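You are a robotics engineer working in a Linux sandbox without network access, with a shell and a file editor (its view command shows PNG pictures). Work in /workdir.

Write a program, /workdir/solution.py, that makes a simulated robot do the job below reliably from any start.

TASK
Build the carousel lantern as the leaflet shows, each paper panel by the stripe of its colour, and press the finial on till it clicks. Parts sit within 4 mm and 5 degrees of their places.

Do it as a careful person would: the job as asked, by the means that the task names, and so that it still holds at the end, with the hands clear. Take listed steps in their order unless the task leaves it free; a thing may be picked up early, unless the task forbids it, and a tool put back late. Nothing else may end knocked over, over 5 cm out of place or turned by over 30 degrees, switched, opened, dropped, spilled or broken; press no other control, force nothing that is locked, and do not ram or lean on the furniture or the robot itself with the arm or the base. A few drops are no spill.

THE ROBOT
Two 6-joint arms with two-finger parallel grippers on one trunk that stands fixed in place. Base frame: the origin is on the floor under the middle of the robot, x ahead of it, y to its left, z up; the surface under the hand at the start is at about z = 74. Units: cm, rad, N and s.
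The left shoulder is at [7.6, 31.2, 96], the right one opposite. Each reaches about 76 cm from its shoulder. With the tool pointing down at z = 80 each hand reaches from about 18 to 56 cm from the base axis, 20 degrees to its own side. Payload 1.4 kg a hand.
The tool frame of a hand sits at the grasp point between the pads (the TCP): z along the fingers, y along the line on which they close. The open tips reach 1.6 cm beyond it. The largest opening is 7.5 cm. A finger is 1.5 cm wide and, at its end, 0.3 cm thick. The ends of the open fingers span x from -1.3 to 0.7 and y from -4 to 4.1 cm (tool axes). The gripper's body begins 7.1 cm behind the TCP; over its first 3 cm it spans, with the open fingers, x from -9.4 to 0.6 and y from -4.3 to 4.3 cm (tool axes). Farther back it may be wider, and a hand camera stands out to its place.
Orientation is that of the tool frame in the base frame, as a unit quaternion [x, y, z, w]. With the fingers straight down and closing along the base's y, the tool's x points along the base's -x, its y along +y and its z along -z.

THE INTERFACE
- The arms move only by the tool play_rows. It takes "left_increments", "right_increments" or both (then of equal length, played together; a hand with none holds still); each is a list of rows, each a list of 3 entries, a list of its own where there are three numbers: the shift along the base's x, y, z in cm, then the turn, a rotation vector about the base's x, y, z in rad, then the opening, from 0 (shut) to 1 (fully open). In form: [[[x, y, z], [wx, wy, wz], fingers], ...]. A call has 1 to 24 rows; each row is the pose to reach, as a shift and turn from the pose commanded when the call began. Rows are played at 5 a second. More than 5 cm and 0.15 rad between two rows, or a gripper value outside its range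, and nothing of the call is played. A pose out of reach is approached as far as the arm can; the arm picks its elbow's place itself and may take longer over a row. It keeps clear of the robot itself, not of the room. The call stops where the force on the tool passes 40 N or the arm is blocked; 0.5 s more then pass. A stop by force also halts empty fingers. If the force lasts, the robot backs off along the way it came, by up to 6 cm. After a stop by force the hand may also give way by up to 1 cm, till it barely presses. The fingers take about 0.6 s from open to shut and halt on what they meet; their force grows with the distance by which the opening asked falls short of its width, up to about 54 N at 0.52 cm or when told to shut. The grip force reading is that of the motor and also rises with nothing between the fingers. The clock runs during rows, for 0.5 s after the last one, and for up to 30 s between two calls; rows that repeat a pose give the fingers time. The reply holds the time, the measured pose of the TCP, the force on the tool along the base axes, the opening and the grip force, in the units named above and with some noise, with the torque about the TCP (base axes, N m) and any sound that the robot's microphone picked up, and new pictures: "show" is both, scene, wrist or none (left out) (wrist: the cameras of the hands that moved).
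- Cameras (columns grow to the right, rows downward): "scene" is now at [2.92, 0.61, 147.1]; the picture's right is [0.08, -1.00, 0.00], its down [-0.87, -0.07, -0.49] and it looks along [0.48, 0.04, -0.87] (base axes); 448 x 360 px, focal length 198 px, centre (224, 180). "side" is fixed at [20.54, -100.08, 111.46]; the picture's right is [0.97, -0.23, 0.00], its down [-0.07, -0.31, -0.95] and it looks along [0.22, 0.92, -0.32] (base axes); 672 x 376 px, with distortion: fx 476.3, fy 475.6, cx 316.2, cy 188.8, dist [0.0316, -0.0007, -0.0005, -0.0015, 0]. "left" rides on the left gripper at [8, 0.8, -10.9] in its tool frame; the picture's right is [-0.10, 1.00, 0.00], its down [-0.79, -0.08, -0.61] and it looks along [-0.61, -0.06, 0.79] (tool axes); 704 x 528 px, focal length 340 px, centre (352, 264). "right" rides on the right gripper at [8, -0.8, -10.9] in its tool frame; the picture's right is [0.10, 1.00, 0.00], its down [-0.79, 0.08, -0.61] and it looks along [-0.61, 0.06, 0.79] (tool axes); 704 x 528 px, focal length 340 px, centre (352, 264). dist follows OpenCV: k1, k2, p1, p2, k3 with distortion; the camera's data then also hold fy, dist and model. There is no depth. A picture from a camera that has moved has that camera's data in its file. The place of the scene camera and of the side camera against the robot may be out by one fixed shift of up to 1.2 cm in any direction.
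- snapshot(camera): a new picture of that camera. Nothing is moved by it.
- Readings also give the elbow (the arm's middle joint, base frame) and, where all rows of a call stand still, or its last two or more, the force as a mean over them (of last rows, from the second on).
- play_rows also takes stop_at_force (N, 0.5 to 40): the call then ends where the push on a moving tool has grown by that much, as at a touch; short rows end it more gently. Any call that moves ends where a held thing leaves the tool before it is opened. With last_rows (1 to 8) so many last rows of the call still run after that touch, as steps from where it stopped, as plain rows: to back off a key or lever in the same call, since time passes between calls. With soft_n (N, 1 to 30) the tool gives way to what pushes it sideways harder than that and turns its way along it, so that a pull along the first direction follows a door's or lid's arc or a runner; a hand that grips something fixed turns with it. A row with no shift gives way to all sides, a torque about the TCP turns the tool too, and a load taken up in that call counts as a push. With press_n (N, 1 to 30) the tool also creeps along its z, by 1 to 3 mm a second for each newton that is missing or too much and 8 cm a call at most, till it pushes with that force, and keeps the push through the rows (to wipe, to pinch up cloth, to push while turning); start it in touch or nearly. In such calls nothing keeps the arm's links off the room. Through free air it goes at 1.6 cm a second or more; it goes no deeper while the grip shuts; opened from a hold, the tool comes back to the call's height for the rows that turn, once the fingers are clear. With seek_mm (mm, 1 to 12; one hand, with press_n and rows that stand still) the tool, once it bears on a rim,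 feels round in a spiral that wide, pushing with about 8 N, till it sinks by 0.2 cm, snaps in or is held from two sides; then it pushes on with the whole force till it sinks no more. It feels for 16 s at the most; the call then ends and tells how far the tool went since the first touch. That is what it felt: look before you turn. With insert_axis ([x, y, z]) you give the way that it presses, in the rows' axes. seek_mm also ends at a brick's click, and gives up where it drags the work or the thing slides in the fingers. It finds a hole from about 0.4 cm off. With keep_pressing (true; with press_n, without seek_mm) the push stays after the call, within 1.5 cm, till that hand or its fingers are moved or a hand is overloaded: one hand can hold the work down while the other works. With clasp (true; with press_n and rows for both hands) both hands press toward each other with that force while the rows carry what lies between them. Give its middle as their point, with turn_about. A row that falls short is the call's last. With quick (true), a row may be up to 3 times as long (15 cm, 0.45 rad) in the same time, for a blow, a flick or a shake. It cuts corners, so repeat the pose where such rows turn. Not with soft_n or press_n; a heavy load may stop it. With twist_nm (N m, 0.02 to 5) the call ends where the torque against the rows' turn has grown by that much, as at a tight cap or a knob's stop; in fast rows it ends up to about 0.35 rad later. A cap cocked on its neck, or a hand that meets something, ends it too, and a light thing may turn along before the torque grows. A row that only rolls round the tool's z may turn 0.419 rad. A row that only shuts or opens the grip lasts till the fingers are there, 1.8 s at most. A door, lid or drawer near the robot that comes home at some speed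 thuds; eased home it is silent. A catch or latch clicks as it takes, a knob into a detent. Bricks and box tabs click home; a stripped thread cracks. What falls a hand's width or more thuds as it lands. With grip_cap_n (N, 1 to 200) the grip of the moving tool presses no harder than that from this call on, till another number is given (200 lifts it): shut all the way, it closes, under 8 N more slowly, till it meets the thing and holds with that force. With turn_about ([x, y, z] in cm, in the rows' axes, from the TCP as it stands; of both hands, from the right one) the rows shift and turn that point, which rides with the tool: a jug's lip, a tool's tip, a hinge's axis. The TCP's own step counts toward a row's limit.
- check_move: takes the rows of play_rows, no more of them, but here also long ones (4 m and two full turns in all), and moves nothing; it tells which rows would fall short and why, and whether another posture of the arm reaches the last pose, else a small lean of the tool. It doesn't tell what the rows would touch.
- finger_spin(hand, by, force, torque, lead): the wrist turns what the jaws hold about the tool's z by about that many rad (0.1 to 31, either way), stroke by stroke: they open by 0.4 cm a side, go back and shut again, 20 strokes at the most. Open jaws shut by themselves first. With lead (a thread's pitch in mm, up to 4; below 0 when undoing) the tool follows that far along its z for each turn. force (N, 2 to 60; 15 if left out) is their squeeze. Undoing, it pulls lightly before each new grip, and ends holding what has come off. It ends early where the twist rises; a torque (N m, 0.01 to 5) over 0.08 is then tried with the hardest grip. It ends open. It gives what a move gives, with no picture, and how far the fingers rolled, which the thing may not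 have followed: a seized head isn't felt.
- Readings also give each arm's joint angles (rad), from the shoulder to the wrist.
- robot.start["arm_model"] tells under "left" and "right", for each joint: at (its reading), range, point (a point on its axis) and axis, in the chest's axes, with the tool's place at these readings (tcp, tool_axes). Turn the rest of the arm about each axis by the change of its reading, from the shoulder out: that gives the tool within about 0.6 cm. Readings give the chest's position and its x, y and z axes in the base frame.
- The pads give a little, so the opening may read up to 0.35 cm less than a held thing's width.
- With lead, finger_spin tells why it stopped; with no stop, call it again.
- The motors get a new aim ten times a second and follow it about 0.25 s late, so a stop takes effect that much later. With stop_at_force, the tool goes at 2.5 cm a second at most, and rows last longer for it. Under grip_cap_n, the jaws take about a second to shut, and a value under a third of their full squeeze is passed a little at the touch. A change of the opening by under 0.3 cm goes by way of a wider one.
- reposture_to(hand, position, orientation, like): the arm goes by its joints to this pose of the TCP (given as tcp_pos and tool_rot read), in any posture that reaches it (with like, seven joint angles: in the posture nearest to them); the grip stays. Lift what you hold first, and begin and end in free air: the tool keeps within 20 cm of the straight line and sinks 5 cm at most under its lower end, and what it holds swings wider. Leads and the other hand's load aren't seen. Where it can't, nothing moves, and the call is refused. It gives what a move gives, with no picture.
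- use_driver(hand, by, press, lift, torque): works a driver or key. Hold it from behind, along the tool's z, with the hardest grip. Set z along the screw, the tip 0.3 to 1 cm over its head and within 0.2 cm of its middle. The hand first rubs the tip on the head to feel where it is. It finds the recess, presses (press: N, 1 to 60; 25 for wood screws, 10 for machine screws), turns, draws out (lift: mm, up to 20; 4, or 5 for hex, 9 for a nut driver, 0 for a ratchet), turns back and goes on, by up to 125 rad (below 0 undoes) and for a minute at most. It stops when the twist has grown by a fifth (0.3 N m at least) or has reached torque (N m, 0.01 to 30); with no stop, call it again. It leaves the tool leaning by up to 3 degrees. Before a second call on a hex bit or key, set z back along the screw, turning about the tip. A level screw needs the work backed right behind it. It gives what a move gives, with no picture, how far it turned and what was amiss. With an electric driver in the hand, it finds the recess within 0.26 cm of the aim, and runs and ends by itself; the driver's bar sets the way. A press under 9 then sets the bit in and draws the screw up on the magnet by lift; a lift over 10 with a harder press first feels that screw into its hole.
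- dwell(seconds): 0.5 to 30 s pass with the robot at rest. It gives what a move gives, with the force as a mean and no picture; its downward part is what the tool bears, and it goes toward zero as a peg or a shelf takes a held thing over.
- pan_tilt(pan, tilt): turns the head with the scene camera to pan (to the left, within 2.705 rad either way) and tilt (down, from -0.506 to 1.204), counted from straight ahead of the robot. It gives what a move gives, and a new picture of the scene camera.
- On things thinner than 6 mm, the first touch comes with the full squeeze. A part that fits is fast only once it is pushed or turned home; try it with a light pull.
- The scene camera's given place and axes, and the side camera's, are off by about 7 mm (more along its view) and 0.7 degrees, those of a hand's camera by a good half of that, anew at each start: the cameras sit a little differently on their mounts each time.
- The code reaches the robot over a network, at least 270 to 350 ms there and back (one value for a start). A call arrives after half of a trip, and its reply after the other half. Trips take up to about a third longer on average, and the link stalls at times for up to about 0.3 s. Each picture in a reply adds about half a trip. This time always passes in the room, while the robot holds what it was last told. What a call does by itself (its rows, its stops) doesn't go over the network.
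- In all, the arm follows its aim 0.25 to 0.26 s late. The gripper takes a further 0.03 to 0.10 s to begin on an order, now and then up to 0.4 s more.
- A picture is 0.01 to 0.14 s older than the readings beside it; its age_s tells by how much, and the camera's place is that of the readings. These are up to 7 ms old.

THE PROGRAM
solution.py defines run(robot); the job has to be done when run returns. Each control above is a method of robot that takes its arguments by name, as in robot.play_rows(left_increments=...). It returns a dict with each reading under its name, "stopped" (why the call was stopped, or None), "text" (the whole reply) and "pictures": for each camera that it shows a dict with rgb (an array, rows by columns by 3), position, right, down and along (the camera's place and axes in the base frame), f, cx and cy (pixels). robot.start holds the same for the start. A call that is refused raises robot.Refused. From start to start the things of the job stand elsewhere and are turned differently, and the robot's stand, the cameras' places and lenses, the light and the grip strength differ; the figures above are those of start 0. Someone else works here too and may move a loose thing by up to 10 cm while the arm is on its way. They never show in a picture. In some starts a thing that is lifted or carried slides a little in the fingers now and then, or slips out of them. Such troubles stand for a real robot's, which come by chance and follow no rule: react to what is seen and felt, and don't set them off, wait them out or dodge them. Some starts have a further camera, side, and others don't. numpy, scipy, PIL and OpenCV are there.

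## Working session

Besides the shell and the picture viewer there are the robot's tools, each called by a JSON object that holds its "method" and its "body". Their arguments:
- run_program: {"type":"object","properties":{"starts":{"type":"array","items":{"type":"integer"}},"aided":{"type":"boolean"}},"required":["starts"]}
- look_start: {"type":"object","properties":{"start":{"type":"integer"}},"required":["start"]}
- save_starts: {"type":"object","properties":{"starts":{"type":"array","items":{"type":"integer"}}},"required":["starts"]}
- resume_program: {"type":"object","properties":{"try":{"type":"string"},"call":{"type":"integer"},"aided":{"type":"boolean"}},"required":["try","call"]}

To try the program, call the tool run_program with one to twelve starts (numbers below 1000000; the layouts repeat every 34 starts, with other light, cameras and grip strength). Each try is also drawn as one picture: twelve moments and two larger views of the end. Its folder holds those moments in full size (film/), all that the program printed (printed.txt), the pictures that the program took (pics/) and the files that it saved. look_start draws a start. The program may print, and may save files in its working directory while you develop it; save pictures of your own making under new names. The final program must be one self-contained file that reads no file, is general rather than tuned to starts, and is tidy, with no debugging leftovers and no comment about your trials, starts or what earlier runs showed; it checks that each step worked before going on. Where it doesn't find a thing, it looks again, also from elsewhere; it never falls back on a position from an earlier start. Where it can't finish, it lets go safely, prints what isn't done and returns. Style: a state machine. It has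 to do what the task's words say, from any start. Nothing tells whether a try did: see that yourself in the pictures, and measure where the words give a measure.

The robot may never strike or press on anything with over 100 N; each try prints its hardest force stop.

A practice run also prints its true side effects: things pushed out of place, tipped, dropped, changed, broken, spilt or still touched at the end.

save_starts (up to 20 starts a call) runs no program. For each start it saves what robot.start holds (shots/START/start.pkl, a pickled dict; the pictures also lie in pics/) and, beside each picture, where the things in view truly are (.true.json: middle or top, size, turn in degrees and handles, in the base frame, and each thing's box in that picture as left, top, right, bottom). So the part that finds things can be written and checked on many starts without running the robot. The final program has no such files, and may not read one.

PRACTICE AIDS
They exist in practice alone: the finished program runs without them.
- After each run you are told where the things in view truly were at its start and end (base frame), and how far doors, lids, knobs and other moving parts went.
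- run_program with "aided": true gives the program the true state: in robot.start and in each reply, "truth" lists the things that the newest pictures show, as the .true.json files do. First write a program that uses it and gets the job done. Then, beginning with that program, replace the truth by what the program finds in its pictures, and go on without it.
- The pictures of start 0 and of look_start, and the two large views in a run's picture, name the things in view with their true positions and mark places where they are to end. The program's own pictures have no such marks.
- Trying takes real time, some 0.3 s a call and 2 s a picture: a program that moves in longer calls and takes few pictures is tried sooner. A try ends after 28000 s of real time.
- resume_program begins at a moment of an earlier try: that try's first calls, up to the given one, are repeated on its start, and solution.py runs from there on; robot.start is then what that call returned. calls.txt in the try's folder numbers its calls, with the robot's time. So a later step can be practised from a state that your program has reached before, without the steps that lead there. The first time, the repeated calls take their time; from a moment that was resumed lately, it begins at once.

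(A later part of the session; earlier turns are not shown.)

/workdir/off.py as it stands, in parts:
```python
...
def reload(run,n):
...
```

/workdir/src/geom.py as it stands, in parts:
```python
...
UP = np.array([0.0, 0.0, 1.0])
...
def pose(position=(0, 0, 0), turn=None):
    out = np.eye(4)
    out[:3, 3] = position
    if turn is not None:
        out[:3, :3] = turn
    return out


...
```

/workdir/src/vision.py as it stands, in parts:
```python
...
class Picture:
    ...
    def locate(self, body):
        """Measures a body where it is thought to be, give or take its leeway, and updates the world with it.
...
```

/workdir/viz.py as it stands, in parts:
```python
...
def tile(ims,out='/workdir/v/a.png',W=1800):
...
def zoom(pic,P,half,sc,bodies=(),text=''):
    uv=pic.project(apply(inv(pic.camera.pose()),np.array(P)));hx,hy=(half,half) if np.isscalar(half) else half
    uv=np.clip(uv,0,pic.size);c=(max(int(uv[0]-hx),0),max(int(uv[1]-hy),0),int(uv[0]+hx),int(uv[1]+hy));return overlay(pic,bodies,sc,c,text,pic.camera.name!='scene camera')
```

```bash
cd /workdir; cat src/skills.py
```

```text
# ---------------------------------------------------------------- what the hands can do

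ON_PART = np.array([0.2, 0.1, 0.15, 0.03, 0.05, 0.04])      # how well the open fingers are set, in the tool's axes
SQUEEZE = (0.06, 0.12, 0.06, 0.02, 0.02, 0.02)              # how a part shifts when the fingers shut on it
SETTLING = (0.08, 0.08, 0.15, 0.015, 0.015, 0.015)          # how a part shifts when it is let go
CLEAR = 0.6             # the height over a rim at which a part is lined up
GLANCE = 9.0            # this far from its goal a hand looks whether all is still as it was
MOVED = 0.8             # a thing that is off by more has been moved
LEAN, LEAN_BACK = 0.1, 0.26


class Trouble(Exception):
    """A step did not work out."""


class Changed(Trouble):
    """Things are not as they were when the step was planned."""


class Hands:
    """Moving, looking, taking and putting."""

    def __init__(self, kit):
        self.kit, self.rig, self.world = kit, kit.rig, kit.world

    # ---- moving

    @staticmethod
    def path(arm, q):
        room = Room.now(arm)
        way = room.route(arm.joints, q) if room.gap(q) > -0.1 else None
        log('  path', arm.hand, way and len(way), 'gap', room.gap(q), 'from', room.gap(arm.joints))  #D
        return way and room.paced(way)

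    def follow(self, arm, path, rest=1):
        if not arm.follow(path, rest):
            raise Trouble("the %s arm was stopped on its way" % arm.hand)
        self.check_grip(arm)

    def go(self, arm, q, is_wary=False):
        """Takes the arm to a posture by a free way; the other arm makes room if it has to."""
        path = self.path(arm, q)
        if path is None and self.rig.other(arm).held is None:
            self.rest(self.rig.other(arm))
            path = self.path(arm, q)
        if path is None:
            raise Trouble("the %s arm finds no way" % arm.hand)
        goal = arm.tool_at(q)
        far = max([0] + [k + 1 for k, point in enumerate(path) if distance(arm.tool_at(point), goal) > GLANCE])
        if is_wary and far > 2:
            self.follow(arm, path[:far])
            self.keep_watch(arm, *self.kit.loose_near(goal[:3, 3]))
            path = path[far:]
        self.follow(arm, path, 2)

    def rest(self, arm, aside=False):
        """Takes an arm up and out of the way: beside the trunk, or even out of the head's sight."""
        side = SIDE[arm.hand]
        tool = pose((13, 53 * side, 101), down(1.2 * side, 0.2)) if aside else pose((24, 38 * side, 108), down(0.0, 0.5))
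        path = self.path(arm, arm.joints_for(tool)) if distance(tool, arm.tool) > 2.0 else None
        if path is not None:
            self.follow(arm, path)

    def make_room(self, arm, *tools):
        """Sends the other arm away if it is near any of these poses."""
        partner = self.rig.other(arm)
        joints = [q for q in map(arm.joints_for, tools) if q is not None]
        if partner.held is None and any(balls_gap(arm.balls(q), partner.balls()) < 3.0 for q in joints):
            self.rest(partner)

    @staticmethod
    def withdraw(arm, opening=None):
        arm.glide([Room(arm, opening).way_out(arm.tool)], 0.9)

    def spread(self, arm, width):
        """Sets the opening of an empty hand, where there is room for that."""
        if abs(width - arm.grip) > 0.3:
            if width > arm.grip and Room(arm, width).gap(arm.joints) < 0.4:
                self.withdraw(arm, width)
            arm.fingers(width)

    def carry(self, arm, poses, step, free=False):
        """Takes the held part along straight lines through these poses."""
        if not arm.glide([T @ inv(arm.held.local) for T in poses], step, free):
            raise Trouble("the %s cannot be moved on" % arm.held.name)
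        self.check_grip(arm)

    # ---- looking

    def look(self, arm, *things):
        """Measures things with the arm's camera; tells for each whether it is there, or None if it is out of sight."""
        picture = self.rig.look(arm)
        return {thing: self.kit.spot(picture, thing) for thing in things}

    def keep_watch(self, arm, *things):
        """The same, while a plan relies on the loose things staying where they are."""
        before = {thing: thing.pose() for thing in things if thing in self.kit.loose()}
        found = self.look(arm, *things)
        for thing, T in before.items():
            if np.abs(thing.all_balls(thing.pose()) - thing.all_balls(T)).max() > MOVED:
                raise Changed("the %s has moved" % thing.name)
        return found

    def watch(self, arm, goal, variety):
        """Sets the free hand's camera to see, from the side, how the held part goes into its place."""
        part, watcher = arm.held, self.rig.other(arm)
        tools = [shifted(goal, height * UP) @ inv(part.local) for height in (0.0, part.entry + HOVER)]
        joints = [q for q in map(arm.joints_for, tools + [backed_off(tools[0], 7.0)]) if q is not None]
        busy = np.vstack([arm.balls(q) for q in joints + [arm.joints]]) + [0, 0, 0, 1.2]
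        tips = apply(goal, part.tips) + part.entry * UP
        sight = tips.mean(0) - (tools[1] @ arm.camera.local)[:3, 3]
        bearing, whim = math.atan2(sight[1], sight[0]), RANDOM.uniform(0.0, 2 * math.pi)

        def wish(azimuth, slant):
            return (4 * math.cos(azimuth - bearing) ** 2 + ((slant - 60 * DEGREE) / 0.3) ** 2
                    + variety * (1 + math.cos(3 * azimuth + whim)))

        self.spread(watcher, OPEN)
        points = np.vstack([around(tip + height * UP, 0.8) for tip in tips for height in (0.2, 2.0)])
        q = best_view(watcher, points, 18.0 + np.linalg.norm(tips[0] - tips.mean(0)), wish, [part], busy)
        path = None if q is None else self.path(watcher, q)
        if path is None:
            log('NO WATCH')  #D
            self.make_room(arm, *tools)
            return []
        self.follow(watcher, path, 2)
        return [watcher]

    # ---- taking

    def check_grip(self, arm):
        part = arm.held
        if part is not None and arm.opening < 0.5 * part.width:
            arm.held = None
            part.forget()
            raise Trouble("the %s has slipped out of the fingers" % part.name)

    def reach_round(self, arm, part, hold):
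        """Sets the open fingers round a part that stands, lies or is held by the other hand."""
        opening, planned = part.width + part.spare, part.pose() @ hold
        things = [part.parent, part] if isinstance(part.parent, Body) else [part]
        is_passed = isinstance(part.parent, Arm)
        before = Room(arm, opening, partner=None if is_passed else NOBODY).way_out(planned)
        self.make_room(arm, planned, before)
        self.spread(arm, opening)
        self.go(arm, arm.joints_for(before), not is_passed)
        found = self.look(arm, *things)
        if not any(found.values()) or (found[part] is False and not part.is_stowed):
            things[-1 if not part.is_stowed else 0].is_missed = not is_passed
            raise Trouble("the %s is not seen where it was" % part.name)
        tool = part.pose() @ hold
        if distance(tool, planned) > 1.5 or angle(tool, planned) > 0.15:
            raise Changed("the %s has moved" % part.name)
        if not arm.glide([backed_off(tool, distance(before, planned) - 1.0), tool], 0.8):
            raise Trouble("the hand does not get to the " + part.name)
        self.keep_watch(arm, *things)
        arm.settle(HERE, part.pose() @ hold, ON_PART, tries=4)
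        log('set', show(inv(part.pose() @ hold) @ arm.tool))  #D
        if not arm.is_at(HERE, part.pose() @ hold, 3.2 * ON_PART):
            raise Trouble("the fingers do not get round the " + part.name)

    def grip(self, arm, part, hold):
        part.bad_holds.append(part.pose() @ hold)
        try:
            self.reach_round(arm, part, hold)
        except Changed:
            part.bad_holds.pop()
            raise
        arm.fingers(0.0, part.force)
        log('grip', part.name, arm.opening, arm.reply[arm.hand + '_grasp_force'])  #D
        if not max(0.5 * part.width, part.width - 0.45) < arm.opening < part.width + 0.3:
            raise Trouble("the fingers have missed the " + part.name)
        part.bad_holds.pop()

    def take(self, arm, part, hold):
        """Grips a part and lifts it free, or takes it over from the other hand."""
        self.grip(arm, part, hold)
        giver, lift = self.rig.other(arm), part.rise()
        is_passed = giver.held is part
        if is_passed:
            giver.fingers(part.width + part.spare)
            giver.held = None
        else:
            part.home = part.pose()
        self.world.attach(part, arm)
        arm.held, part.is_stowed = part, False
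        self.world.loosen(part, SQUEEZE, arm.tool)
        self.look(arm, part)
        if is_passed:
            self.withdraw(giver)
        else:
            self.carry(arm, [shifted(part.pose(), lift * UP)], 0.5)
        self.world.loosen(part, SLIDE, arm.tool)
        self.world.loosen(part, SQUEEZE, arm.tool)
        part.come_square(arm)
        self.look(arm, part)
        log('held', show(inv(hold) @ inv(part.local)))  #D

    def pass_on(self, giver, new_hold, meeting):
        part = giver.held
        self.make_room(giver, meeting @ inv(part.local))
        self.go(giver, giver.joints_for(meeting @ inv(part.local)))
        self.look(giver, part)
        self.take(self.rig.other(giver), part, new_hold)

    def drag(self, carrier, goal):
        """Slides the rack or the base over the table, by something that sits in it."""
        cost, *way = best_handle(carrier, goal)
        if cost == math.inf:
            raise Trouble("there is nothing to slide the %s by" % carrier.name)
        arm, handle, hold = way
        self.make_room(arm, goal @ handle.local @ hold)
        self.grip(arm, handle, hold)
        hold, lead = inv(carrier.pose()) @ arm.tool, np.zeros(3)
        for _ in range(3):
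            start = carrier.pose()
            has_gone = arm.glide([shifted(goal @ hold, lead)], 0.4, free=False)
            turn = rot_z(yaw_of(arm.tool @ inv(hold)))
            carrier.local = pose([*(arm.tool[:3, 3] - turn @ hold[:3, 3])[:2], start[2, 3]], turn)
            self.world.covariance[carrier.slots, carrier.slots] += carrier.on_the_level(0.4, 0.04, carrier.wobble)
            self.look(arm, carrier)
            carrier.slid = carrier.pose() @ inv(start) @ carrier.slid
            lead += goal[:3, 3] - carrier.pose()[:3, 3]
            log('dragged', carrier.name, show(inv(goal) @ carrier.pose()), np.array(arm.reply[arm.hand + '_contact_force']))  #D
            if not has_gone or distance(carrier.pose(), goal) < 0.6 or np.linalg.norm(lead) > 3.0:
                break
        arm.relax()
        arm.fingers(handle.width + handle.spare)
        self.withdraw(arm)
        self.world.covariance[carrier.slots, carrier.slots] += carrier.on_the_level(0.2, 0.02, carrier.wobble)
        if not self.look(arm, carrier)[carrier]:
            carrier.is_missed = True

    # ---- putting

    def measure(self, arms, goal):
        """Looks at the held part and its place; gives the place as it is now known."""
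        part = arms[0].held
        for arm in arms:
            self.keep_watch(arm, *part.bearers(), part)
        self.check_grip(arms[0])
        return part.nearest_place(goal)

    def bring(self, arm, goal, variety):
        """Brings the held part over its place; gives the arms that see it, and the place."""
        part, hold = arm.held, inv(arm.held.local)
        tools = [shifted(goal, height * UP) @ hold for height in (part.entry + HOVER, 0.0)]
        self.make_room(arm, *tools)
        self.go(arm, arm.joints_for(tools[0]), True)
        self.world.loosen(part, SLIDE, arm.tool)
        goal = self.measure([arm], goal)
        if distance(hold, inv(part.local)) > 0.6 or angle(hold, inv(part.local)) > 0.08:
            raise Changed("the %s has slid in the fingers" % part.name)
        arms = [arm] + self.watch(arm, goal, variety)
        return arms, self.measure(arms, goal)

    def line_up(self, arms, goal, lead):
        """Sets the part's mouth on the arc that leads down to the rim of its place."""
        arm, part = arms[0], arms[0].held
        above = pose(part.entry * UP) @ lead
        self.carry(arm, [shifted(goal @ above, -CLEAR * arm.fall(part.local @ part.mouth))], 0.5, True)
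        for _ in range(3):
            goal = self.measure(arms, goal)
            target = part.local @ part.mouth, goal @ above @ part.mouth, part.aim, CLEAR
            log('  lined', 10 * (arm.miss(*target)[0] * part.aim)[:3], np.degrees((arm.miss(*target)[0] * part.aim)[3:]))  #D
            if arm.is_at(*target):
                break
            arm.settle(*target)
        return goal

    def lower_in(self, arms, goal, way, offset):
        """Lowers the part on to its place's rim, straight or with a small search."""
        arm, part = arms[0], arms[0].held
        goal = self.line_up(arms, goal, pose(offset))
        point, across = part.local @ part.mouth, goal[:3, 0]
        touch = arm.fall(point) * ((part.pose() @ part.mouth)[2, 3] - (goal @ part.mouth)[2, 3] - part.entry + 0.3)
        if way == "stir":
            spiral = [(0.1 + 0.02 * k) * rot_z(2.4 * k) @ across - 0.03 * k * UP for k in range(10)]
            arm.feel(point, [touch, touch, *(touch + spiral), touch - 0.3 * UP], 0.6)
        elif way == "rock":
            swings = [0.25 * (-1) ** k * across - 0.1 * (k + 1) * UP for k in range(3)]
            arm.feel(point, [touch, touch, *(touch + swings), touch - 0.3 * UP], 0.25)
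        else:
            arm.feel(point, [touch + 0.2 * arm.fall(point)])
        return self.measure(arms, goal)

    def lean_in(self, arms, goal):
        """Dips one corner of a square tenon into its hole, then draws it into the hole's corner."""
        arm, part = arms[0], arms[0].held
        toward = unit(np.sign(goal[:3, :3].T @ (shoulder(arm.hand) - goal[:3, 3])) * [1.0, 1.0, 0.0])
        corner = part.mouth @ pose(0.85 * toward)

        def leaning(lean, back):
            return pose(-back * toward) @ corner @ pose(turn=rot(lean * np.cross(UP, toward))) @ inv(corner)

        goal = self.line_up(arms, goal, leaning(LEAN, LEAN_BACK))
        steps = ((0.4, LEAN, LEAN_BACK), (0.45, LEAN, -0.2), (0.7, 0.6 * LEAN, -0.1))
        self.carry(arm, [goal @ pose((part.entry - depth) * UP) @ leaning(*how) for depth, *how in steps], 0.15)
        return self.measure(arms, goal)

    def can_lean(self, arm, goal):
        """Whether the arm has room to lean the held part a little toward itself."""
        part = arm.held
        axis = np.cross(UP, unit((shoulder(arm.hand) - goal[:3, 3]) * [1.0, 1.0, 0.0]))
        tool = pose(goal[:3, 3] + part.entry * UP, rot(LEAN * axis) @ goal[:3, :3]) @ inv(part.local)
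        return effort(Room(arm), tool, shifted(tool, -UP), shifted(tool, UP)) < math.inf

    def lift_out(self, arm, goal, clearance):
        """Lifts the held part straight up until its tips are this far over the rim."""
        part = arm.held
        lowest = (apply(part.pose(), part.tips) - apply(goal, part.tips))[:, 2].min()
        if lowest < part.entry + clearance - 0.3:
            self.carry(arm, [shifted(part.pose(), (part.entry + clearance - lowest) * UP)], 0.4)

    def let_go(self, arm, parent):
        part = arm.held
        arm.relax()
        arm.fingers(part.width + part.spare / 2)
        self.world.attach(part, parent)
        arm.held = None
        self.world.loosen(part, SETTLING)
        self.withdraw(arm)

    def set_down(self, arm):
        """Lays the held part on a free spot of the table or, failing that, back where it was taken."""
        part, hold = arm.held, inv(arm.held.local)
        others, points = self.kit.beside(part), self.kit.grid(6.0)
        points = points[np.argsort(np.linalg.norm(points - arm.tool[:3, 3], axis=1))[:40]]
        spots = [T for T in self.kit.resting_poses(part, part.rests[-1][::4], points)
                 if others.gap(moved_balls(shifted(T, UP), part.balls)) > 0.7]
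        cost, *goal = Placing(part, spots).direct(arm, hold)
        goal = goal[0] if cost < math.inf else part.home
        above = shifted(goal, (part.lift + 1.0) * UP)
        self.make_room(arm, goal @ hold, above @ hold)
        self.go(arm, arm.joints_for(above @ hold), True)
        arm.settle(part.local, above, ON_PART)
        arm.glide([goal @ hold], 0.4, free=False)
        self.let_go(arm, None)
        part.is_missed = True

    def come_clear(self, arm):
        """Gets a hand out of whatever it was doing."""
        part = arm.held
        if part is not None:
            self.check_grip(arm)
            for goal in part.places():
                if np.hypot(*(part.pose() - goal)[:2, 3]) < 3.0 and tilt_of(part.pose()) < 0.4:
                    self.lift_out(arm, goal, HOVER)
        elif arm.grip == 0.0:
            arm.relax()
            arm.fingers(arm.opening + 2.0)
            self.withdraw(arm)
        elif Room(arm).gap(arm.joints) < SAFE - 0.3:
            self.withdraw(arm)


# ---------------------------------------------------------------- looking for things

HEAD_POSES = ((0.0, 1.05), (0.4, 0.95), (-0.4, 0.95))
BASE_VIEWS = ((34, -45, 40), (27, -85, 45), (27, -10, 35))      # distance, azimuth of the left camera, slant


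class Search:
    """The looking round with the head and with the hands' cameras."""

    def __init__(self, hands):
        self.hands, self.kit, self.rig = hands, hands.kit, hands.rig

    def from_above(self, pan, tilt):
        for arm in self.rig.arms:
            self.hands.rest(arm, aside=True)
        self.rig.call("pan_tilt", pan=pan, tilt=tilt)
        return self.rig.look_from_above()

    def view(self, arm, points, reach, wish, thing):
        """Takes a picture of some points from well above the table, and measures the thing and all that is loose."""
        self.hands.spread(arm, OPEN)
        q = best_view(arm, points, reach, wish, [thing], lowest=TABLE_Z + 10)
        path = None if q is None else self.hands.path(arm, q)
        if path is None:
            return None, None
        self.hands.follow(arm, path, 2)
        picture = self.rig.look(arm)
        loose = self.kit.loose()
        found = {other: self.kit.spot(picture, other) for other in loose + [thing] * (thing not in loose)}
        return picture, found[thing]

    def close_look(self, thing, point, azimuth=None):
        """The same, by whichever hand is nearer."""
        size = min(9.0, max(3.0, float(np.abs(thing.balls[:, :2]).max())))
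        for arm in sorted(self.rig.arms, key=lambda arm: -SIDE[arm.hand] * point[1]):
            if arm.held is None:
                self.hands.make_room(arm, pose(point + 12 * UP, down(0.0, 0.5)))
                picture, found = self.view(arm, around(point, size), 19.0 + 1.4 * size, liking(azimuth), thing)
                if picture is not None:
                    return picture, found
        return None, None

    def overview(self):
        """Finds the big things with the head; true once the base and the rack are known."""
        kit = self.kit
        for pan, tilt in HEAD_POSES:
            picture = self.from_above(pan, tilt)
            for thing in (kit.base, kit.rack, kit.leaflet, kit.table, kit.tray, kit.frame):
                if not thing.is_known():
                    kit.discover(picture, thing)
            if all(thing.is_known() for thing in (kit.base, kit.rack, kit.table)):
                break
        return all(thing.is_known() or self.find(thing) for thing in (kit.base, kit.rack))

    def calibrate(self):
        """Each hand sees the base from three sides, which tells how far off its arm and its camera are."""
        base = self.kit.base
        for arm in self.rig.arms:
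            for reach, azimuth, slant in BASE_VIEWS:
                wish = liking(azimuth * SIDE[arm.hand] * DEGREE, slant * DEGREE)
                self.view(arm, around(base.pose()[:3, 3], 8.0), reach, wish, base)
            self.hands.rest(arm)

    def read_rack(self):
        """Measures the rack and tells the panels in it apart."""
        rack = self.kit.rack
        for azimuth in (-0.3, 0.4, -0.9):
            picture, found = self.close_look(rack, rack.pose()[:3, 3] + 3 * UP, azimuth)
            if found:
                self.kit.sort_panels(picture)
                return True
        return False

    def leads(self, thing):
        """Where to look for a thing: where it was, then where the head sees it or colours like its own."""
        if thing.is_known() or thing.last_seen is not None:
            yield thing.pose()[:3, 3] if thing.is_known() else thing.last_seen
        picture = self.from_above(*HEAD_POSES[0])
        if self.kit.discover(picture, thing):
            yield thing.pose()[:3, 3]
        yield from (T[:3, 3] for T in self.kit.guesses(picture, thing)[:2])

    def find(self, thing):
        """Follows the leads, then goes over the parts of the table that no picture has shown; true if it is found."""
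        unseen, leads = self.kit.grid(4.0) + 1.5 * UP, self.leads(thing)
        for _ in range(16):
            point = next(leads, None)
            if point is None and len(unseen):
                middle = (42.0, 0.0, TABLE_Z) if thing.last_seen is None else thing.last_seen
                point = unseen[np.linalg.norm(unseen - middle, axis=1).argmin()]
            if point is None:
                break
            log('find', thing.name, np.array(point))  #D
            picture, found = self.close_look(thing, point)
            if found and not thing.is_sure():
                picture, found = self.close_look(thing, thing.pose()[:3, 3], RANDOM.uniform(-1.0, 1.0))
            if found:
                thing.is_missed = False
                return True
            if found is False and thing.is_known() and isinstance(thing, Part):
                thing.forget()
            unseen = unseen[np.linalg.norm(unseen - point, axis=1) > 4.5]
            if picture is not None and len(unseen):
                near = np.linalg.norm(unseen - picture.camera.pose()[:3, 3], axis=1) < 42.0
                unseen = unseen[~(near & picture.frames(unseen) & ~picture.hidden(unseen, thing))]
        return False
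```

```bash
cd /workdir; cat src/job.py src/debug.py; cat off.py viz.py st.py
```

```text
# ---------------------------------------------------------------- the job, as a state machine

State = enum.Enum("State", "SURVEY CHOOSE FIND MAKE_WAY TAKE PASS_ON BRING FIT SEAT CLICK RELEASE CHECK "
                           "DRAW_NEAR TIDY INSPECT RECOVER SET_DOWN GIVE_UP PARK DONE")
PATIENCE = 7.0      # the setbacks allowed for one part
TRIES = 6           # the tries at a hole before the part is lifted and viewed anew


class Job:
    """Each state is a method that does one step, checks it, and gives the next state."""

    def __init__(self, robot):
        self.rig = Rig(robot)
        self.kit = Kit(self.rig)
        self.hands = Hands(self.kit)
        self.search = Search(self.hands)
        self.part, self.sought, self.plan = None, None, None
        self.arms, self.goal, self.tries = [], None, 0
        self.is_surveyed, self.searched = False, set()
        self.setbacks = collections.Counter()
        self.trouble = None

    def run(self):
        state = State.SURVEY
        while state is not State.DONE:
            log('==', state.name, self.part and self.part.name, 'cpu', _time.process_time())  #D
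            try:
                state = getattr(self, state.name.lower())()
            except Exception as trouble:
                log('TROUBLE', repr(trouble) if isinstance(trouble, Trouble) else _tb.format_exc())  #D
                state = self.after_trouble(state, trouble)
        self.report()

    def after_trouble(self, state, trouble):
        if state in (State.GIVE_UP, State.PARK):
            return State.PARK if state is State.GIVE_UP else State.DONE
        self.trouble = trouble
        self.setbacks[self.part] += 0.4 if isinstance(trouble, Changed) else 1.0
        return State.RECOVER if self.setbacks[self.part] < PATIENCE else State.GIVE_UP

    def holder(self):
        return next((arm for arm in self.rig.arms if arm.held is not None), None)

    def report(self):
        left = [part.name for part in self.kit.to_do()]
        if left:
            print("Not done: %s (%s)." % (", ".join(left), self.trouble))
        else:
            print("The lantern is built and the finial has clicked.")
        if self.rack_is_off():
            print("Not done: the rack is not back in its place.")

    def rack_is_off(self):
        rack = self.kit.rack
        return rack.is_known() and distance(rack.slid @ rack.pose(), rack.pose()) > 2.5

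    # ---- getting ready

    def survey(self):
        if not self.search.overview():
            raise Trouble("the base or the rack is not found")
        self.search.calibrate()
        if not self.search.read_rack():
            self.search.find(self.kit.rack)
            raise Trouble("the rack is not seen clearly")
        self.is_surveyed = True
        return State.CHOOSE

    def choose(self):
        """Picks the next part, the hand for it and the grip."""
        kit = self.kit
        parts = kit.next_parts()
        if not parts:
            return State.TIDY
        if self.part not in parts:
            self.part = parts[0]
        missing = [thing for thing in kit.loose() if isinstance(thing, Part) and not thing.is_known()
                   and thing not in self.searched]
        missing += [thing for thing in (kit.base, kit.rack) if thing.is_missed]
        missing += [part for part in parts if part in kit.loose() and (part.is_missed or not part.is_sure())]
        if missing:
            self.sought = missing[0]
            return State.FIND
        parts = sorted(parts, key=lambda part: (part is not self.part or not self.setbacks[part], part.pose()[0, 3]))
        for part in parts:
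            cost, *plan = Placing(part, part.next_places()).best_pick()
            log('pick', part.name, cost, plan and plan[0].hand)  #D
            if cost < math.inf:
                self.part, self.plan = part, plan
                return State.TAKE
        self.part = parts[0]
        return State.MAKE_WAY

    def find(self):
        self.searched.add(self.sought)
        if not self.search.find(self.sought) and (self.sought in self.kit.next_parts() or self.sought.is_missed):
            self.setbacks[self.part] += 2.0
            raise Trouble("the %s is not found" % self.sought.name)
        return State.CHOOSE

    def make_way(self):
        """No hand can do the part as things stand: the rack or the base is slid a little."""
        kit, part = self.kit, self.part
        if Placing(part, part.next_places()).least_cost() == math.inf:
            carrier, goal = kit.base, best_slide(kit.base, lambda: hardest_placing(kit), 5.0)
        else:
            carrier, goal = kit.rack, best_slide(kit.rack, lambda: Placing(part, part.next_places()).best_pick()[0], 8.0)
        if goal is None:
            part.is_missed = True
            raise Trouble("no hand can bring the %s to its place" % part.name)
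        self.setbacks[part] += 0.4
        self.hands.drag(carrier, goal)
        return State.CHOOSE if self.setbacks[part] < PATIENCE else State.GIVE_UP

    def draw_near(self):
        """With the spindle as a handle, draws the base to where all the rest can be placed."""
        goal = best_slide(self.kit.base, lambda: hardest_placing(self.kit), 5.0)
        if goal is not None:
            self.hands.drag(self.kit.base, goal)
        return State.CHOOSE

    # ---- one part

    def take(self):
        arm, hold = self.plan
        self.hands.take(arm, self.part, hold)
        return State.BRING

    def bring(self):
        arm, part = self.holder(), self.part
        placing, hold = Placing(part, part.next_places()), inv(part.local)
        cost, goal = placing.direct(arm, hold)
        if cost == math.inf:
            cost, goal = placing.direct(arm, hold, lenient=True)
        way = placing.best_way([(0.0, arm, hold)], (cost,))
        log('way', cost, way[0], len(way))  #D
        if len(way) > 1:
            self.plan = way[3:]
            return State.PASS_ON
        if cost == math.inf:
            return State.SET_DOWN
        self.arms, self.goal = self.hands.bring(arm, goal, min(self.setbacks[part], 2.0))
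        self.tries, self.rig.has_clicked = 0, False
        return State.FIT

    def pass_on(self):
        self.setbacks[self.part] += 0.3
        self.hands.pass_on(self.holder(), *self.plan)
        return State.BRING if self.setbacks[self.part] < PATIENCE else State.GIVE_UP

    def fit(self):
        """One try at getting the part's tips into their place."""
        arm, part = self.arms[0], self.part
        way = part.ways_in[self.tries % len(part.ways_in)]
        if way == "lean" and self.hands.can_lean(arm, self.goal):
            self.goal = self.hands.lean_in(self.arms, self.goal)
        else:
            offset = 0.1 * (self.tries > 1) * rot_z(RANDOM.uniform(0.0, 2 * math.pi))[0]
            self.goal = self.hands.lower_in(self.arms, self.goal, "stir" if way == "lean" else way, offset)
        log('>> FIT', way, part.name, show(inv(self.goal @ pose(part.entry * UP) @ part.mouth) @ part.pose() @ part.mouth), np.array(part.over(self.goal)))  #D
        if part.is_in(self.goal) or self.rig.has_clicked:
            return State.SEAT
        self.tries += 1
        if self.tries == TRIES:
            raise Trouble("the %s does not go into its place" % part.name)
        self.hands.lift_out(arm, self.goal, 1.2)
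        return State.FIT

    def seat(self):
        """Lowers the part to the bottom of its place, a few centimetres at a time."""
        arm, part = self.arms[0], self.part
        height = part.over(self.goal)[1]
        aim = height - 3.2 if height > 4.0 else -0.2
        self.hands.carry(arm, [shifted(self.goal, aim * UP)], 0.5 if height > 4.0 else 0.3)
        self.goal = self.hands.measure(self.arms, self.goal)
        if aim < 0.0 and part.over(self.goal)[1] > 0.25 and part is not self.kit.finial:
            arm.press(part.local, 3.0)
            self.goal = self.hands.measure(self.arms, self.goal)
        aside, now = part.over(self.goal)
        log('>> SEAT', part.name, show(inv(self.goal) @ part.pose()), aside, now, np.array(arm.reply[arm.hand + '_contact_force']))  #D
        if part is self.kit.finial:
            return State.CLICK
        if aside > 0.6 or now > (height - 1.0 if aim > 0.0 else 0.45):
            raise Trouble("the %s sticks on its way down" % part.name)
        return State.SEAT if aim > 0.0 else State.RELEASE

    def click(self):
        for force in (4.0, 8.0, 12.0, 17.0):
            if not self.rig.has_clicked:
                self.arms[0].press(self.part.local, force)
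        if not self.rig.has_clicked:
            raise Trouble("the finial does not click")
        return State.RELEASE

    def release(self):
        self.hands.let_go(self.arms[0], self.kit.base)
        return State.CHECK

    def check(self):
        """Sees whether the part stays in its place with the hand away."""
        part = self.part
        found = [self.hands.look(arm, *part.bearers(), part)[part] for arm in self.arms]
        for azimuth in (-0.7, 0.7):
            if not (any(found) and part.is_right()):
                found.append(self.search.close_look(part, apply(part.pose(), part.balls[:, :3].mean(0)), azimuth)[1])
        log('>> CHECK', part.name, found, show(inv(part.nearest_place(part.pose())) @ part.pose()))  #D
        if not self.rig.has_clicked and not (any(found) and part.is_right()):
            part.is_missed = not any(found)
            raise Trouble("the %s does not sit right" % part.name)
        self.kit.fix(part)
        return State.DRAW_NEAR if part is self.kit.spindle else State.CHOOSE

    # ---- the end

    def tidy(self):
        """Slides the rack back, if it was drawn far."""
        rack, self.part = self.kit.rack, None
        if not self.rack_is_off():
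            return State.INSPECT
        if not self.search.find(rack):
            raise Trouble("the rack is not found")
        goals = [between(rack.pose(), inv(rack.slid) @ rack.pose(), share) for share in (1.0, 0.85, 0.7, 0.55)]
        goal = next((T for T in goals if can_slide(rack, T) and best_handle(rack, T)[0] < math.inf), None)
        if goal is None:
            return State.INSPECT
        self.setbacks[None] += 1.0
        self.hands.drag(rack, goal)
        return State.TIDY if self.setbacks[None] < PATIENCE else State.INSPECT

    def inspect(self):
        """A last look at the whole lantern, from both sides."""
        kit = self.kit
        for arm in self.rig.arms:
            wish = liking(-0.8 * SIDE[arm.hand], 60 * DEGREE)
            picture, _ = self.search.view(arm, around(kit.base.pose()[:3, 3] + 10 * UP, 8.0), 34.0, wish, kit.base)
            for part in kit.panels + [kit.frame, kit.finial] if picture is not None else ():
                picture.locate(part)
            self.hands.rest(arm)
        for part in kit.panels + [kit.frame, kit.finial]:
            log('>> END', part.name, show(inv(part.nearest_place(part.pose())) @ part.pose()))  #D
            if not part.is_right():
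                part.is_placed, self.trouble = False, "it has shifted since it was placed"
        return State.PARK

    def recover(self):
        for arm in self.rig.arms:
            self.hands.come_clear(arm)
        if not self.is_surveyed:
            return State.SURVEY
        return State.CHOOSE if self.holder() is None else State.BRING

    def set_down(self):
        """The part is of no use in this grip: it is laid down, to be taken anew."""
        self.setbacks[self.part] += 1.0
        self.hands.set_down(self.holder())
        return State.CHOOSE if self.setbacks[self.part] < PATIENCE else State.GIVE_UP

    def give_up(self):
        for arm in self.rig.arms:
            with contextlib.suppress(Trouble):
                self.hands.come_clear(arm)
            if arm.held is not None:
                self.hands.set_down(arm)
        if self.is_surveyed and self.part is not None and self.part not in (self.kit.spindle, self.kit.frame): log('SKIP', self.part.name); [s.remove(self.part) for s in self.kit.steps if self.part in s and s.__class__ is list]; self.part = None; return State.CHOOSE  #D
        return State.PARK

    def park(self):
        for arm in self.rig.arms:
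            self.hands.rest(arm)
        return State.DONE


def run(robot):
    robot = instrument(robot)  #D
    Job(robot).run()

import traceback as _tb, pickle as _pk, os as _os, time as _time, zlib as _zl
_LOG=open('log.txt','a')
_T=[0.0];_N=[0]
def log(*a):
    with np.printoptions(precision=1,suppress=True,linewidth=200):
        print('%4.0f'%_T[0],*[('%.2f'%x if isinstance(x,float) else x) for x in a],file=_LOG,flush=True)
def show(T):
    return 'mm[%.1f %.1f %.1f] deg[%.1f %.1f %.1f]'%(*10*T[:3,3],*np.degrees(rotvec(T[:3,:3])))
def dump_state(rig):
    w=rig.world
    return dict(P=w.covariance.copy(),arms=[dict(errors=a.errors.copy(),read=a.read,play=a.play,opening=a.opening,aim=a.aim,trail=a.trail.copy(),lean=a.lean,grip=a.grip,held=a.held and a.held.name) for a in rig.arms],
        bodies=[(n.name,None if n.parent is None else getattr(n.parent,'name',None) or n.parent.hand,n.local,n.slots.start) for n in w.nodes if isinstance(n,Body)])
def instrument(robot):
    class Spy:
        Refused=getattr(robot,'Refused',Exception);start=robot.start;rig=None;calls=0;truth=None
        def __getattr__(s,name):
            def f(**k):
                s.calls+=1;r=getattr(robot,name)(**k)
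                if 't' in r: _T[0]=r['t']
                if name=='snapshot': s.data=r['pictures'][k['camera']];s.cam=k['camera'];s.truth=r.get('truth')
                else:
                    ex=[l for l in r['text'].split('\n') if l and not l.startswith(('left_','right_','chest','head','t:','right joints','left joints','right joints allow','left joints allow'))]
                    if ex or r.get('stopped'): log('NOTE call',s.calls,name,ex,r.get('stopped'))
                return r
            return f
    spy=Spy();init=Picture.__init__;loc=Picture.locate
    def pinit(self,world,*a):
        init(self,world,*a);_N[0]+=1;self.n=_N[0]
        open('p%03d.pkl'%self.n,'wb').write(_zl.compress(_pk.dumps(dict(cam=spy.cam,data={k:v for k,v in spy.data.items() if k!='rgb'},state=dump_state(world.arms[0].rig),rgb=spy.data['rgb'] if spy.cam=='scene' else None,call=spy.calls,truth=spy.truth)),1))
        log('  PIC',self.n,spy.cam,'call',spy.calls)
    def ploc(self,body,*a,**k):
        M=inv(self.camera.pose())@body.pose();f=loc(self,body,*a,**k)
        if f is not None: log('    see' if f else '    MISS',body.name,'%.2f chi %.0f len %.0f'%self.last,show(inv(M)@inv(self.camera.pose())@body.pose()) if f else '')
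        return f
    Picture.__init__=pinit;Picture.locate=ploc
    return spy
# offline helpers: load the modules, rebuild a logged state, overlay drawing
import pickle,json,glob,sys,time,os,zlib
os.chdir('/workdir')
MODS="geom kin shapes world vision arm plan parts".split()+[m for m in "choice skills job truth".split() if os.path.exists(f"/workdir/src/{m}.py")]
for _m in MODS: exec(compile(open(f'/workdir/src/{_m}.py').read(),f'/workdir/src/{_m}.py','exec'))
exec(open('/workdir/src/debug.py').read().replace("open('log.txt','a')","sys.stdout"))
exec(open('/workdir/viz.py').read())
np.set_printoptions(precision=3,suppress=True,linewidth=170)
class Stub:
    def __init__(s,start): s.start=start
    def snapshot(s,camera): return {'pictures':{camera:s.pic},'text':''}
START0=pickle.load(open('/workdir/shots/0/start.pkl','rb'))
def rundir(run): return run if '/' in run else glob.glob('/workdir/runs/*%s_start%s'%tuple(run.split('_')))[0]
def picfile(run,n,cam):
    ns=[int(l.split()[2]) for l in open(run+'/log.txt') if ' PIC ' in l and l.split()[3]==cam]
    fs=sorted(glob.glob(f'{run}/pics/*_{cam}.png'),key=lambda f:int(f.split('/')[-1].split('_')[0]))[1+(cam=='scene'):]
    return fs[ns.index(n)]
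def reload(run,n):
    run=rundir(run);d=pickle.loads(zlib.decompress(open(f'{run}/p{n:03d}.pkl','rb').read()));st=d['state']
    rig=Rig(Stub(START0));w=rig.world;kit=Kit(rig)
    B={b.name:b for b in w.nodes if isinstance(b,Body)};B.update({a.hand:a for a in rig.arms})
    for name,par,loc,slot in st['bodies']:
        assert B[name].slots.start==slot;B[name].parent=B.get(par);B[name].local=loc
    for a,s in zip(rig.arms,st['arms']):
        for k,v in s.items(): setattr(a,k,v)
        a.held=B.get(s['held']);a.refresh()
    rig.robot.pic=dict(d['data'],rgb=d['rgb'] if d.get('rgb') is not None else cv2.imread(picfile(run,n,d['cam']))[:,:,::-1])
    pic=rig.look_from_above() if d['cam']=='scene' else rig.look(B[d['cam']])
    w.covariance=np.zeros((STATE_SIZE,STATE_SIZE));k=len(st['P']);w.covariance[:k,:k]=st['P'];pic.truth=d['truth'];pic.kit=kit;return pic,B
def overlay(pic,bodies,sc=2,crop=None,text='',flip=True):
    im=cv2.resize((np.clip(pic.rgb[:,:,::-1],0,1)*255).astype(np.uint8),None,fx=sc,fy=sc,interpolation=cv2.INTER_CUBIC)
    U=[]
    for b in bodies:
        o=pic.outline(b,inv(pic.camera.pose())@b.pose())
        if len(o.uv)==0: continue
        o.match(.7);U.append(o.uv)
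        for (u,v),m,s,w,st in zip((o.uv+.5)*sc,o.miss,o.sure,o.weight,o.step):
            c=(255,255,255) if w<.5*min(st,5) else (255,255,0) if abs(m)<.9 and s>.5 else (255,0,255)
            im[int(v):int(v)+(2 if sc>2 else 1),int(u):int(u)+2]=c
    if isinstance(crop,str):
        if U: U=np.vstack(U);lo=np.maximum(U.min(0)-15,0).astype(int);hi=(U.max(0)+15).astype(int);crop=(*lo,*hi)
        else: crop=None
    if crop is not None: im=im[int(crop[1]*sc):int(crop[3]*sc),int(crop[0]*sc):int(crop[2]*sc)]
    if flip: im=im[::-1,::-1]
    im=np.ascontiguousarray(im);cv2.putText(im,text,(3,12),0,.45,(0,255,255),1)
    return im
def tile(ims,out='/workdir/v/a.png',W=1800):
    rows=[[]];w=0
    for i in ims:
        if i.size==0: continue
        if w+i.shape[1]>W and rows[-1]: rows.append([]);w=0
        rows[-1].append(i);w+=i.shape[1]
    R=[]
    for r in rows:
        H=max(i.shape[0] for i in r);R.append(np.hstack([cv2.copyMakeBorder(i,0,H-i.shape[0],0,2,0) for i in r]))
    W=max(r.shape[1] for r in R);cv2.imwrite(out,np.vstack([cv2.copyMakeBorder(r,0,2,0,W-r.shape[1],0) for r in R]))
def zoom(pic,P,half,sc,bodies=(),text=''):
    uv=pic.project(apply(inv(pic.camera.pose()),np.array(P)));hx,hy=(half,half) if np.isscalar(half) else half
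    uv=np.clip(uv,0,pic.size);c=(max(int(uv[0]-hx),0),max(int(uv[1]-hy),0),int(uv[0]+hx),int(uv[1]+hy));return overlay(pic,bodies,sc,c,text,pic.camera.name!='scene camera')
import sys,re,glob,collections
B=sys.argv[1]
for f in sorted(glob.glob(f'runs/{B}_start*/log.txt'),key=lambda f:int(re.search(r'start(\d+)',f)[1])):
    L=open(f).read().split('\n');out=[];cur='';t0=0
    for l in L:
        w=l.split()
        if len(w)<3: continue
        if '>> FIT' in l: cur+=w[3][0]
        if '== PASS' in l: cur+='H'
        if 'TROUBLE' in l: cur+='c' if 'Changed' in l else '!'
        if '== MAKE_WAY' in l: cur+='W'
        if '== SET_DOWN' in l: cur+='D'
        if '== FIND' in l: cur+='?'
        if 'NO WATCH' in l: cur+='n'
        if '>> CHECK' in l or 'SKIP' in l:
            nm=w[3] if 'CHECK' in l else 'SKIP';out.append(nm[:4]+':'+cur);cur=''
    print(re.search(r'start(\d+)',f)[1],' '.join(out),cur,L[-2].split()[0])
```

```bash
cd /workdir; python st.py 014; grep -n -B12 -A25 "PIC 61 " runs/014_start0/log.txt | cut -c1-190
```

```text
0  ?pspsps!D!D!D!! 367
1 tea:p tea:nps spin:s caro:ps post:Hccccsccs post:nsl post:s post:s gree:p red:!pr SKIP:D?W!?W!?W!?W!?W!?W! SKIP:W!W!W!W!W!W!W! top:p fini:p  1106
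2 tea:ps tea:ps spin:ss caro:p post:Hs post:s post:s post:s gree:p red:Hprp blue:pr yell:p top:ps fini:ps  1160
3 tea:p tea:p spin:s caro:p post:s post:s post:s post:s gree:pr red:p blue:p yell:pr top:ps SKIP:ps!p!p!p!p!ps!ps!  1252
4 tea:?ps tea:ps spin:s caro:ps post:slsls post:s post:s post:s gree:pr red:Hpr blue:pr yell:pr!pr top:p fini:ps  1388
5 tea:ps tea:ccps spin:sss caro:ps post:Hsls post:slslsl post:s post:s gree:HHHp red:p blue:p yell:HHp top:cps fini:ps  1477
7 tea:ps tea:pspsps spin:s caro:p post:D?Hs post:cs post:s post:s red:p blue:prps gree:p SKIP:Wpcprpspr!prpspr!cprpspccprpccprpspr!prpspccpc top:cp fini:p  2246
10 tea:?D?ps tea:psps spin:s caro:ps post:!Hslslsl!slslsl!slsl post:!s post:s post:s post:s gree:HHHHHpr red:pr blue:p yell:Wp top:p fini:p  2036
12 tea:?p tea:ps spin:s caro:ps post:Hsl post:s post:s post:s gree:pr red:pr blue:pr yell:pcpcp!cprps top:p fini:p  1282
14 SKIP:?!?!?! SKIP:?!?!?! spin:ss caro:ps post:HHslslsl!slslsl!slsls post:s post:s post:s gree:p red:HHpr blue:prps!pr yell:p top:p fini:psps  2373
18 tea:?p tea:p spin:s caro:p post:Hslslsl!s post:s post:s post:sls gree:pr red:p blue:p SKIP:!WD?prpccpcD??W!?W!?W! top:p SKIP:?!?!?! !!!!!! 1999
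23 tea:?p tea:ps spin:s caro:p post:Hslsl post:s post:s post:s gree:p red:pr blue:p SKIP:D?W!?W!?W!?W!?W!?W! top:ps SKIP:?!?!?! !!!!!!! 1618
368- 293     nudge [ 0.  -9.7 -0.   0.  -6.  -0. ] [ -1.  -15.3   2.1  -1.8  -7.1   0.7] [10.1 49.6 22.  12.6 14.7  7.8]
369- 295     nudge [ 0.   7.3 -0.   0.   6.8 -0. ] [-0.1  1.9 -0.7  1.2  4.6 -0.1] [10.1 24.4 22.  12.6 13.7  7.8]
370- 296     nudge [ 0.   5.2  0.  -0.  -0.   1.2] [ 2.1  4.3 -0.4 -0.5 -2.1  0.4] [10.1 27.2 22.  12.6 15.5  7.8]
371- 296   PIC 59 left call 143
372- 296     see base 0.98 chi 1 len 1684 mm[-0.1 0.4 -0.7] deg[0.1 0.1 -0.0]
373- 296     see tea light 1 0.80 chi 3 len 272 mm[0.1 -0.1 -0.1] deg[0.1 -0.1 0.2]
374- 296   PIC 60 right call 144
375- 296     see base 0.83 chi 0 len 980 mm[0.1 -0.1 0.1] deg[0.0 -0.0 -0.0]
376- 296     see tea light 1 0.84 chi 7 len 93 mm[0.1 0.3 0.1] deg[-0.0 -0.0 0.3]
377- 296   lined [-0.4 -1.  -0.6] [ 1.4  0.3 -0.7]
378- 299     nudge [-0.   0.  -0.   0.   6.3 17.2] [-0.3  3.8 -5.6  0.9  4.9 31. ] [10.1 27.7 22.  12.6 15.5  8.7]
379- 300     nudge [  0.   3.   0.  -0.  -0. -24.] [ -0.1   0.9  -0.    0.7   0.6 -39.5] [10.1 27.7 22.  12.6 16.7  7.2]
380: 300   PIC 61 left call 147
381- 300     see base 0.98 chi 0 len 1685 mm[-0.1 -0.0 0.0] deg[-0.0 0.0 -0.0]
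382- 300     see tea light 1 0.83 chi 110024 len 193 mm[5.3 7.2 41.9] deg[21.6 -2.8 -0.0]
383- 300   PIC 62 right call 148
384- 300     see base 0.81 chi 1 len 1034 mm[0.3 -0.1 0.1] deg[-0.0 -0.0 -0.0]
385- 300   lined [-15.4 -15.2 -42.3] [-20.1   3.3  -0.6]
386- 303     nudge [ -0.   29.4  -0.  -30.   10.5   7.9] [ -2.4  21.5  -3.5 -46.7  12.1  11.8] [10.1 28.7 22.  19.  16.7  7.2]
387- 305     nudge [  0.   27.5   7.4 -30.    9.1   8.2] [-0.6  0.5  1.5 -4.1  5.9  5.1] [10.1 32.9 22.  12.6 15.4  7.2]
388- 306     nudge [  0.   28.1   7.4 -30.    7.3   8.6] [-2.1  1.2 -0.1 -2.3  8.3 10.3] [10.1 46.9 25.6 29.2 18.  10.9]
389- 308     nudge [  0.   28.7   8.1 -30.    5.8   8.9] [-1.2  1.6  1.4 -7.5 12.6  6.9] [10.1 49.6 30.1 33.6 17.2  8.8]
390- 310     nudge [  0.   29.6   9.5 -30.    2.8   9.7] [-2.7 -0.2  2.4 -3.6  8.6  7. ] [10.1 49.6 34.1 33.6 11.4 11.2]
391- 316   PIC 63 left call 156
392- 316     see base 0.93 chi 1 len 1761 mm[0.7 2.2 -2.9] deg[0.2 0.2 0.3]
393- 316     see tea light 1 0.76 chi 229 len 190 mm[-0.0 0.2 -1.1] deg[0.9 0.2 -0.1]
394- 316   PIC 64 right call 157
395- 316     see base 0.82 chi 9 len 1020 mm[0.1 -0.3 -0.1] deg[-0.0 0.0 -0.0]
396- 316 >> FIT plain tea light 1 mm[-5.3 -2.0 40.3] deg[17.3 -1.6 2.7] [0.6 4.6]
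397- 316 == FIT tea light 1 cpu 68.87
398- 322   PIC 65 left call 159
399- 322     see base 0.70 chi 3 len 1696 mm[0.6 1.3 -1.1] deg[-0.2 0.1 0.3]
400- 322     see tea light 1 0.76 chi 536 len 196 mm[0.3 0.7 1.6] deg[-2.8 0.3 0.1]
401- 322   PIC 66 right call 160
402- 322     see base 0.80 chi 1 len 1023 mm[0.0 -0.1 0.0] deg[-0.0 0.0 -0.0]
403- 322   lined [ -1.9  -7.2 -31.2] [ 5.2 -0.1  0.4]
404- 325     nudge [ 15.4  32.8  -0.  -12.4 -20.7   7.8] [ 2.7  5.5 -5.8 -7.8  1.2  6.6] [10.1 49.6 35.2 33.6 13.7 14.4]
405- 327     nudge [ 15.5  30.    0.    0.  -30.3  12.4] [  7.9   0.6  -7.8   9.8 -13.3  18. ] [21.  49.6 35.2 12.6 25.6 15.8]
```

```bash
cd /workdir; export OMP_NUM_THREADS=1 OPENBLAS_NUM_THREADS=1; cat > t23.py <<'E'
exec(open('off.py').read())
ims=[]
for run,n,name in (('014_0',61,None),('014_3',313,'finial'),('014_3',321,'finial'),('014_3',309,'finial')):
    pic,B=reload(run,n)
    arm=[a for a in pic.world.arms if a.held][0];b=arm.held
    P=b.pose()[:3,3]+UP
    ims.append(zoom(pic,P,(110,80),2,[],f'{run} {n}'))
    ims.append(zoom(pic,P,(110,80),2,[b],'before'))
    pic.locate(b)
    ims.append(zoom(pic,P,(110,80),2,[b],'after'))
tile(ims,W=1400)
E
python t23.py
```

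```text
(no output)
```

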